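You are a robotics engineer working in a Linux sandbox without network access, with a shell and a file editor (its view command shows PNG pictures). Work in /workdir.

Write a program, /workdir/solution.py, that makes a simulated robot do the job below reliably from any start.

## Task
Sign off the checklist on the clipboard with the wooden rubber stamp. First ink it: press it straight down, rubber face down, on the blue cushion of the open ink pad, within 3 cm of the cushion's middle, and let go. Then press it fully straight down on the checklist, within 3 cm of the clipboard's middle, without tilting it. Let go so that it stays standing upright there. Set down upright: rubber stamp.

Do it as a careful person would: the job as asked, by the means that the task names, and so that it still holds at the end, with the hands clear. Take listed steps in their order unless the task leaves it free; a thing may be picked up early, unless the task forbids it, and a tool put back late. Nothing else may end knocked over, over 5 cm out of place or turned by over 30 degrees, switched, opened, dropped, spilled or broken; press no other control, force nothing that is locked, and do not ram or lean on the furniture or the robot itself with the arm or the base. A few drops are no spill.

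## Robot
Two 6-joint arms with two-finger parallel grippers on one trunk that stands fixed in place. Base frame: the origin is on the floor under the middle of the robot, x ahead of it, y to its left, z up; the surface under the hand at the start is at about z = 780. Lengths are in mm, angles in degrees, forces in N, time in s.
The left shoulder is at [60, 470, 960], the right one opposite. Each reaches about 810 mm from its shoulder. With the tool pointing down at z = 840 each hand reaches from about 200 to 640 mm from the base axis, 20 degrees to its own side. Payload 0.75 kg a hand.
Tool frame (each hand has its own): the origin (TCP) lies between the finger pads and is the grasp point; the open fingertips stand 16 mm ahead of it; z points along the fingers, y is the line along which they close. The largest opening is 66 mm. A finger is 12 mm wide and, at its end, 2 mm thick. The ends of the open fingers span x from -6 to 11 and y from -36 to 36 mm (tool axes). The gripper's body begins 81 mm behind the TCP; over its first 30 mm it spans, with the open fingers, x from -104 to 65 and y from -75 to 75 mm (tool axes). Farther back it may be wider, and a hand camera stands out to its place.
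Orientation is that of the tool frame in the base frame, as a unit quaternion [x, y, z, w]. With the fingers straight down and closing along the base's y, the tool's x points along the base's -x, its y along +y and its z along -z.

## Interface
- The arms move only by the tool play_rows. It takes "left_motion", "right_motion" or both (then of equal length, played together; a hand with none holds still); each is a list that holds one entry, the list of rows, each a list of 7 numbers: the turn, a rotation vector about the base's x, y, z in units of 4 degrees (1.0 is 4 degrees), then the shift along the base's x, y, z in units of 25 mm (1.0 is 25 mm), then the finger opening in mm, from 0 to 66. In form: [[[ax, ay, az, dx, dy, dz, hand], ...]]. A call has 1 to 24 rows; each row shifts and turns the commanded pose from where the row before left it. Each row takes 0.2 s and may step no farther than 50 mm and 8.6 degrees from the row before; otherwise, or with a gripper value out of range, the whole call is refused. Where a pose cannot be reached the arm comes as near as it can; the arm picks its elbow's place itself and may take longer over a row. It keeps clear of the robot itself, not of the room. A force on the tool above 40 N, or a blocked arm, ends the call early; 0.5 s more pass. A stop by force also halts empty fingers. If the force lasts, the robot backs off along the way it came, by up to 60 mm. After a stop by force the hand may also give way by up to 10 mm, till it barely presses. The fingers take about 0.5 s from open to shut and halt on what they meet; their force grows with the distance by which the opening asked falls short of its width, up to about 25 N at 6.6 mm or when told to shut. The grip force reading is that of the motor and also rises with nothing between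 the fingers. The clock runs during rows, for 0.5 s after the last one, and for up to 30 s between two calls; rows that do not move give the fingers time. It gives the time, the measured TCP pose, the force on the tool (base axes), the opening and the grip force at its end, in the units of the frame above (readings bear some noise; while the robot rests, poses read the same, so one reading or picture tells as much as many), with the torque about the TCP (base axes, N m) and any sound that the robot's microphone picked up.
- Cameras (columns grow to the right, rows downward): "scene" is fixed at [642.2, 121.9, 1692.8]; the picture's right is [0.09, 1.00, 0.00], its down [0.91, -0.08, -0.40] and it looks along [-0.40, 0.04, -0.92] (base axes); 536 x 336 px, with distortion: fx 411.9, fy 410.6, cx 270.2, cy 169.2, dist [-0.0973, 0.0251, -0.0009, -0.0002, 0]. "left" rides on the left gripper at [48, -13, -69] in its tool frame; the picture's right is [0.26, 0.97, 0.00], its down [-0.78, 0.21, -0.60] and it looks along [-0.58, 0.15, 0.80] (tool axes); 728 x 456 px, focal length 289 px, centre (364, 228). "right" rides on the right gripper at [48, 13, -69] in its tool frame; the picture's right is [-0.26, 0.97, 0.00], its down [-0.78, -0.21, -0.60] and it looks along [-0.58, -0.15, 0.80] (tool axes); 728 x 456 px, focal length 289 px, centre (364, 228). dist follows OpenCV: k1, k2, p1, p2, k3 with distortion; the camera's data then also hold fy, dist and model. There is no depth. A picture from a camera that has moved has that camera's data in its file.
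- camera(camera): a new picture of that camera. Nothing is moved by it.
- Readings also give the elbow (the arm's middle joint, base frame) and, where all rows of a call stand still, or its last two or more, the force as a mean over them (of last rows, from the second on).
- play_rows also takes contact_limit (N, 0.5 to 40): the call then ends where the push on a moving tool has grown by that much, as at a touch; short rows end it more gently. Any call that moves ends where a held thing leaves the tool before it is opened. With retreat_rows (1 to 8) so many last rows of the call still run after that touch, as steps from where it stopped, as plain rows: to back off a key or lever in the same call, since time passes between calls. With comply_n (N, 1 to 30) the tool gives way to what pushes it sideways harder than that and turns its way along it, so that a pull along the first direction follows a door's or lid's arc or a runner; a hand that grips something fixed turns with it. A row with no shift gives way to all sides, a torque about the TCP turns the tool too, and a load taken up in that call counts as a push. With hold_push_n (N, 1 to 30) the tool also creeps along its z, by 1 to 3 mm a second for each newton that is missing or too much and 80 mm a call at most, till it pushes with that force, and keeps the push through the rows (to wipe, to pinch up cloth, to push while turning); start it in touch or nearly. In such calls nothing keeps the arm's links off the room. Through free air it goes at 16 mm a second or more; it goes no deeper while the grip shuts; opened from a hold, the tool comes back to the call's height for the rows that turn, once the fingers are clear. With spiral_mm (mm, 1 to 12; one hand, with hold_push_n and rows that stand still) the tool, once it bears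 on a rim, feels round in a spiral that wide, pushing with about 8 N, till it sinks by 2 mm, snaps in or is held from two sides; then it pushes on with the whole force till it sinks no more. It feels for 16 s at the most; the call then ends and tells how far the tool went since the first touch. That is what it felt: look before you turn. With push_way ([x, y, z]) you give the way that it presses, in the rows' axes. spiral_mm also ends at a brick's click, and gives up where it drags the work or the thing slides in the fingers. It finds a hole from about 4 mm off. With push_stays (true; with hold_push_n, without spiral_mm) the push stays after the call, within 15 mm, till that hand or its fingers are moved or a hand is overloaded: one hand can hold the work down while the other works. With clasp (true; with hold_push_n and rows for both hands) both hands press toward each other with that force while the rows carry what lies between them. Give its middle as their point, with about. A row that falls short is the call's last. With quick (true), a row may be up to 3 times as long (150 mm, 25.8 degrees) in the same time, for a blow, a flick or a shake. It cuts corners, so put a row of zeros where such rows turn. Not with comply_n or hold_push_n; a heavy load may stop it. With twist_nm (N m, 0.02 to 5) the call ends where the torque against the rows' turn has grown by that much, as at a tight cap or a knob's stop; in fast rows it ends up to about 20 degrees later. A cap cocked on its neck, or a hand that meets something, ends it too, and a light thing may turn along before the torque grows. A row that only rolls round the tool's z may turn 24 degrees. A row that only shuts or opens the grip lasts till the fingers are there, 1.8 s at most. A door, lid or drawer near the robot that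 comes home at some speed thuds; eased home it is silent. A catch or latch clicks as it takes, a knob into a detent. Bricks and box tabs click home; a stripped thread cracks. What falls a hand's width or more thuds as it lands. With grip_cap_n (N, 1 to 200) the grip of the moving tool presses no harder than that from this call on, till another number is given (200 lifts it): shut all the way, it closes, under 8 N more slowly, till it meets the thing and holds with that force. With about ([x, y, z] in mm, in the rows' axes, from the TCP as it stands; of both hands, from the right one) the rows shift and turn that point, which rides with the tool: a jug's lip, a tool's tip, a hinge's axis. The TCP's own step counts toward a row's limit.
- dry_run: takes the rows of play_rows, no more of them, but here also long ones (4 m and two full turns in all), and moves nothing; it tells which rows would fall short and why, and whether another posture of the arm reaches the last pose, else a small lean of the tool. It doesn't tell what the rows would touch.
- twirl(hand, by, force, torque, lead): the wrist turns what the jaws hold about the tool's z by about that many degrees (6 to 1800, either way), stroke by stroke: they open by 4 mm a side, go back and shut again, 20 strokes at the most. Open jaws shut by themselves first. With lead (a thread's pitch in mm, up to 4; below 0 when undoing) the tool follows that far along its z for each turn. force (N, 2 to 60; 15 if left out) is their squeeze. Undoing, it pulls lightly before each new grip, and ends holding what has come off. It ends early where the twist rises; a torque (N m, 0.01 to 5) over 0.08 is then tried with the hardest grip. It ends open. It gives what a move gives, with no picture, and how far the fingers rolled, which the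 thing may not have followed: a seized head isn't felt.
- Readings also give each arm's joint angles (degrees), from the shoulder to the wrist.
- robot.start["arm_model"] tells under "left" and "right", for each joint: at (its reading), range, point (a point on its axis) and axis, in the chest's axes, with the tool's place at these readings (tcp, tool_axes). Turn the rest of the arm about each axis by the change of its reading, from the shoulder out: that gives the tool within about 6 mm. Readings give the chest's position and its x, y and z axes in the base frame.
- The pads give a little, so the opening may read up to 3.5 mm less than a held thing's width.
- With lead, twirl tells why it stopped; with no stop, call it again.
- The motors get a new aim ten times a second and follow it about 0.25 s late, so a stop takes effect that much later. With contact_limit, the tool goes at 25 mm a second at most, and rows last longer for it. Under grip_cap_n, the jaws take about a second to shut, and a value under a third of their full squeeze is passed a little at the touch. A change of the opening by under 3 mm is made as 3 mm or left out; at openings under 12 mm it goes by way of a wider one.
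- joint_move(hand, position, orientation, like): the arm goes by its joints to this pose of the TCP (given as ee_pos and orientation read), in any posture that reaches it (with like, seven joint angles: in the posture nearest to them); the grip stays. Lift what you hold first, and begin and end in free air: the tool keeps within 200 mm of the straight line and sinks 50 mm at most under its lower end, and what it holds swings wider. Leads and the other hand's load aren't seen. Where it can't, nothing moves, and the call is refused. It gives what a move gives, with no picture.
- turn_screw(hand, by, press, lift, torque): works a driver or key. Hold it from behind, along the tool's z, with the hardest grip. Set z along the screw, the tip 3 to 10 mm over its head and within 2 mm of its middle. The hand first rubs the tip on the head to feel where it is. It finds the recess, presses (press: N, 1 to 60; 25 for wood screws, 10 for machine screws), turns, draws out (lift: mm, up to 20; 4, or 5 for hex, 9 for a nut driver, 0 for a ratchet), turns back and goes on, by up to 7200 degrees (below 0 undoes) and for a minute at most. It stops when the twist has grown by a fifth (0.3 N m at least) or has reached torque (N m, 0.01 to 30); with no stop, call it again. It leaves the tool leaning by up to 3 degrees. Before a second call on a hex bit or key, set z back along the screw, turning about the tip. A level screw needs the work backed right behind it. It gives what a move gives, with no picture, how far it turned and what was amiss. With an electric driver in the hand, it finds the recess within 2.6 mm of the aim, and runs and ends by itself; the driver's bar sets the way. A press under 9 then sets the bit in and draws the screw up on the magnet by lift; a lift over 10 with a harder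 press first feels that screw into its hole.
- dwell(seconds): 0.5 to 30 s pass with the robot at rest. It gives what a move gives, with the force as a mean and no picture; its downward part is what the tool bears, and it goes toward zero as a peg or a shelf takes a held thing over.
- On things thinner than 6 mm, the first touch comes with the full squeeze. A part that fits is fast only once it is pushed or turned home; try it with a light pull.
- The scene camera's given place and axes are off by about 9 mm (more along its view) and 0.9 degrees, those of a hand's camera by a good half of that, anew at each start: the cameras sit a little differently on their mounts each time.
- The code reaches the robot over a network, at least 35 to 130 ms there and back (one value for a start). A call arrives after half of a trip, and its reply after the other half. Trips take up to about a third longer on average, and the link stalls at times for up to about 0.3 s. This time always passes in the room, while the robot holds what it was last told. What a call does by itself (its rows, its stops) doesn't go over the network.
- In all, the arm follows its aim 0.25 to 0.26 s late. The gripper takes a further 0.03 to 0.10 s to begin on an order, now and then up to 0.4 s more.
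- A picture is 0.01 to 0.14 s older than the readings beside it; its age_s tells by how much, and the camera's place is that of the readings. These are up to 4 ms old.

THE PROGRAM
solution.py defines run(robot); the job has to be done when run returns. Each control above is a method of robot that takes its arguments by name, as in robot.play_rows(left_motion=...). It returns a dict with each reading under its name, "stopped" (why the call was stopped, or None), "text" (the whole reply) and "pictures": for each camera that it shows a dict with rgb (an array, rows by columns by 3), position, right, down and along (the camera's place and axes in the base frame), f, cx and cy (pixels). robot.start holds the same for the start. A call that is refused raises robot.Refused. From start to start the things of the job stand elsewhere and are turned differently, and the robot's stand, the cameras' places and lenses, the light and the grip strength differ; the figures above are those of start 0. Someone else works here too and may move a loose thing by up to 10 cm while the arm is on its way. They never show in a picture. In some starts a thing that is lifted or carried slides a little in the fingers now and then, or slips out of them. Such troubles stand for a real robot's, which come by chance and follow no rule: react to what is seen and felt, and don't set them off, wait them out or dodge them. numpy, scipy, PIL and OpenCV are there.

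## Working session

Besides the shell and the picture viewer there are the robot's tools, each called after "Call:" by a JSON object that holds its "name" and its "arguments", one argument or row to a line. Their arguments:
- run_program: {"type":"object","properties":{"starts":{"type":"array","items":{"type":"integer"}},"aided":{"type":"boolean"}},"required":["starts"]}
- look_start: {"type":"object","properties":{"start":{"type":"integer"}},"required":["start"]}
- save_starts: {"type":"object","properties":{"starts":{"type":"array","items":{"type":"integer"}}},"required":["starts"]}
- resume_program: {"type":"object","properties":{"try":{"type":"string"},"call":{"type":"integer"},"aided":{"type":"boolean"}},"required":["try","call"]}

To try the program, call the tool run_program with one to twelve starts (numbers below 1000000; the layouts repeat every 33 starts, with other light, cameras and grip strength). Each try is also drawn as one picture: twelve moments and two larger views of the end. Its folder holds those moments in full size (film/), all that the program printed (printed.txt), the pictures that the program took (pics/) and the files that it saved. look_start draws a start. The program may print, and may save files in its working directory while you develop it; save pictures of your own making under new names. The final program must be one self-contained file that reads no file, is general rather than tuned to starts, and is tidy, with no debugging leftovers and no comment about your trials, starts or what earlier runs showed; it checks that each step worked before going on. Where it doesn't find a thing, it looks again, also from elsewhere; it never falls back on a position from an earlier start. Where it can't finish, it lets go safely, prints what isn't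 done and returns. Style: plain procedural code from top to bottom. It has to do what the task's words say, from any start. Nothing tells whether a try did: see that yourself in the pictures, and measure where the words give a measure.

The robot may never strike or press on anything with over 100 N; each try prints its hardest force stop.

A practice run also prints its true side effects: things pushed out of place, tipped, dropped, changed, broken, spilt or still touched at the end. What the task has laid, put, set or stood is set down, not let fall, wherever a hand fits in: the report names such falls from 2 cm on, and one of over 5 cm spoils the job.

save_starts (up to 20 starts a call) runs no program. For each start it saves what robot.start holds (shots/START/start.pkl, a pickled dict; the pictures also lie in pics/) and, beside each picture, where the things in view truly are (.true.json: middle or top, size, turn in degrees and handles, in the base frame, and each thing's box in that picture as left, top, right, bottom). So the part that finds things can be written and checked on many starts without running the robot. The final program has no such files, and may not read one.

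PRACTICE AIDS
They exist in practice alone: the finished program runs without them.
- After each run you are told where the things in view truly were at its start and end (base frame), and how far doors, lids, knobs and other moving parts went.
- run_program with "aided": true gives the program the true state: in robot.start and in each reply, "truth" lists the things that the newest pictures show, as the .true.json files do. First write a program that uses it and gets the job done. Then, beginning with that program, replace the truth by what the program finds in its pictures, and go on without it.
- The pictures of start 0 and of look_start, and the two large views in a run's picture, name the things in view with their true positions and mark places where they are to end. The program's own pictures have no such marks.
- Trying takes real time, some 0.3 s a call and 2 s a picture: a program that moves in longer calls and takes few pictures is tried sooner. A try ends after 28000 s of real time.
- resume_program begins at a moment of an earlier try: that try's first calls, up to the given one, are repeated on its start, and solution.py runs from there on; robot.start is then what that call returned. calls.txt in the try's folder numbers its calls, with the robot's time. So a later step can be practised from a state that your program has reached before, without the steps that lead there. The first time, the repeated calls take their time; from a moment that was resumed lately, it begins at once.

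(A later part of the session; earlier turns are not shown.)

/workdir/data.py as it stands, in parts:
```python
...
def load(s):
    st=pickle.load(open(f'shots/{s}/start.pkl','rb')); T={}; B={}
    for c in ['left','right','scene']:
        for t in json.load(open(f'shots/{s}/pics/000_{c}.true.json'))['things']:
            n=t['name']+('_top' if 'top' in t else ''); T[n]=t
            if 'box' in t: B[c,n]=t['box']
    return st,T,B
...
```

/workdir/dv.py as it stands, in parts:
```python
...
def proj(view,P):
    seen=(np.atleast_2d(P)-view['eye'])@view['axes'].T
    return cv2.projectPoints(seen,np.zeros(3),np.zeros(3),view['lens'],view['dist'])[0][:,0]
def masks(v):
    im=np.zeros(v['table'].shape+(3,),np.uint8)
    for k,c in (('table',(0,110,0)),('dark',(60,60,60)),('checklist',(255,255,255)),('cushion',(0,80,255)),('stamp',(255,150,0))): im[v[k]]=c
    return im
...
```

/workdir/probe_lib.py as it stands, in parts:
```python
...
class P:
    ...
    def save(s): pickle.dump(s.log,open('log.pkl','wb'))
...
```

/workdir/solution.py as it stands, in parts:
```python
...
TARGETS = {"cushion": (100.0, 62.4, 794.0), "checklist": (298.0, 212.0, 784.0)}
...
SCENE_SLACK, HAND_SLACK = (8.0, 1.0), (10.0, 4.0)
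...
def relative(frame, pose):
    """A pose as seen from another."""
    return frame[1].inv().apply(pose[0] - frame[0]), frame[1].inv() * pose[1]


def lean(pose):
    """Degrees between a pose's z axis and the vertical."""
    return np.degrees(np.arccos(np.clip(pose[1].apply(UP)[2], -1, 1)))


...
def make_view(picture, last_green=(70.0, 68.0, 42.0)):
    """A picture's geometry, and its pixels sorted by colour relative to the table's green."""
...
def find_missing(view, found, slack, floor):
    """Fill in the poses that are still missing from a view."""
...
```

```bash
cd /workdir && cat > chk.py <<'E'
import sys,glob,json
from dv import *
tiles=[]
for d in sorted(glob.glob(f'runs/{sys.argv[1]}_*')):
    fs=sorted(glob.glob(d+'/pics/*_scene.png'))
    def pic(fn):
        j=json.load(open(fn[:-4]+'.json')); j['rgb']=np.array(Image.open(fn).convert('RGB')); return j
    row=[]; msg=d[5:]
    for name,cands in (('cushion',fs[2:]),('checklist',fs[-1:])):
        for fn in cands:
            p=pic(fn); v=make_view(p); found={'stamp':None,name:None}; find_missing(v,found,SCENE_SLACK,TARGETS[name][2])
            if all(found.values()):
                r=relative(found[name],found['stamp'])
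                if np.hypot(*r[0][:2])<60: break
        msg+=f' | {name} {np.hypot(*r[0][:2]):.0f} mm lean {lean(r):.0f}'
        u=proj(v,found[name][0])[0].astype(int); h=40 if name=='cushion' else 75
        im=np.pad(p['rgb'],((80,80),(80,80),(0,0)))[u[1]+80-h:u[1]+80+h,u[0]+80-h:u[0]+80+h]
        im=cv2.resize(im,(230,230),interpolation=cv2.INTER_CUBIC); cv2.putText(im,d[-3:],(4,16),0,0.55,(255,255,0),2); row.append(im)
    print(msg); tiles.append(np.hstack(row))
Image.fromarray(np.vstack([np.hstack(tiles[i:i+3]) for i in range(0,12,3)])).save('m.png')
E
python3 chk.py 027; cmp solution.py cand_027.py && echo same
```

```text
027_start224 | cushion 3 mm lean 0 | checklist 12 mm lean 0
027_start225 | cushion 6 mm lean 0 | checklist 3 mm lean 1
027_start226 | cushion 6 mm lean 0 | checklist 1 mm lean 0
027_start227 | cushion 7 mm lean 0 | checklist 16 mm lean 0
027_start228 | cushion 2 mm lean 0 | checklist 2 mm lean 0
027_start229 | cushion 9 mm lean 0 | checklist 1 mm lean 0
027_start230 | cushion 4 mm lean 1 | checklist 16 mm lean 0
027_start231 | cushion 4 mm lean 0 | checklist 4 mm lean 0
027_start232 | cushion 7 mm lean 0 | checklist 5 mm lean 0
027_start233 | cushion 2 mm lean 0 | checklist 21 mm lean 0
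027_start234 | cushion 3 mm lean 0 | checklist 17 mm lean 0
027_start235 | cushion 8 mm lean 0 | checklist 10 mm lean 0
same
```

View /workdir/m.png

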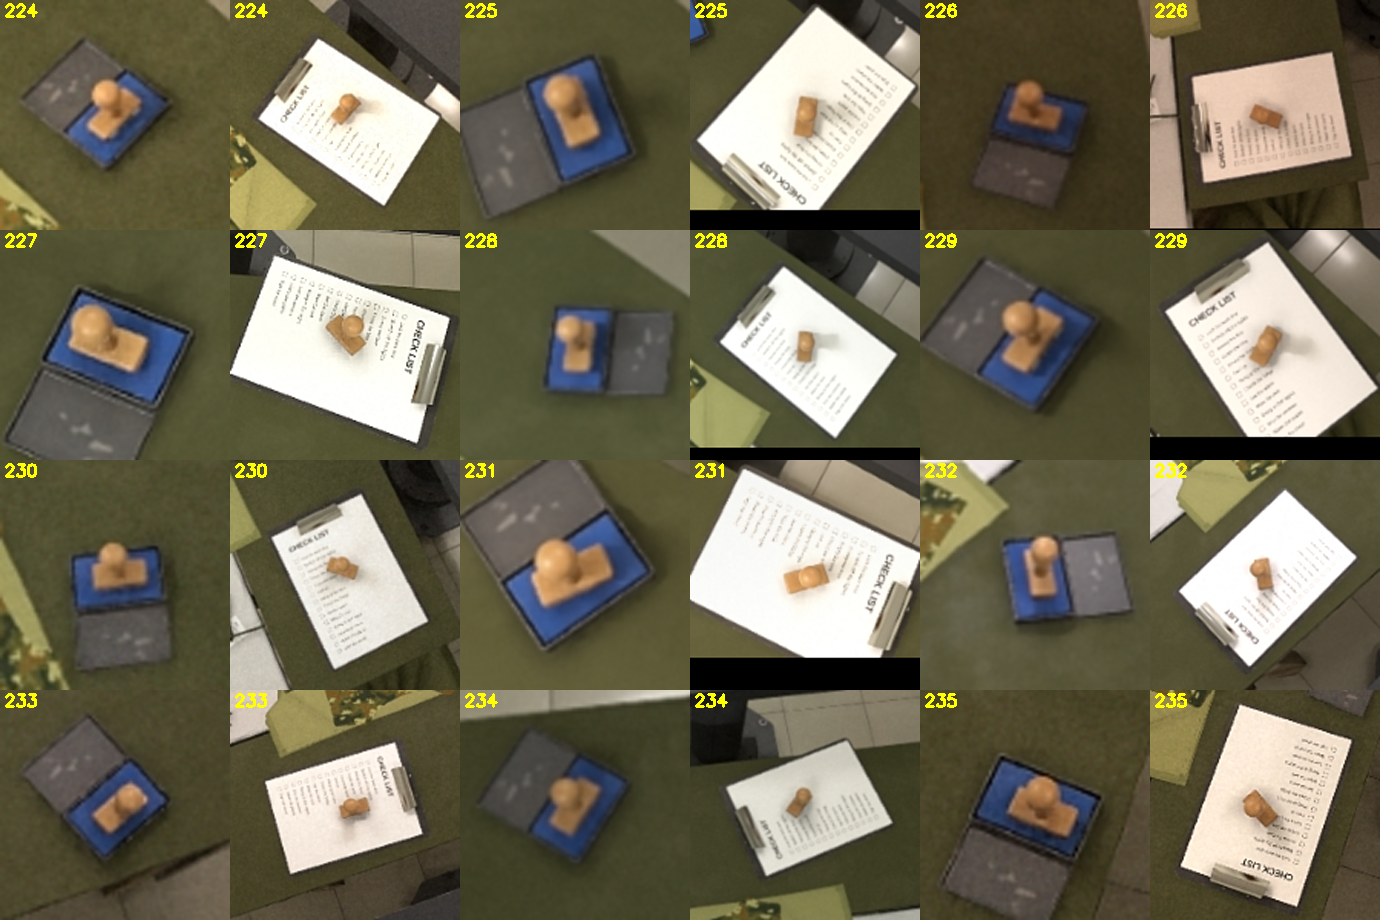

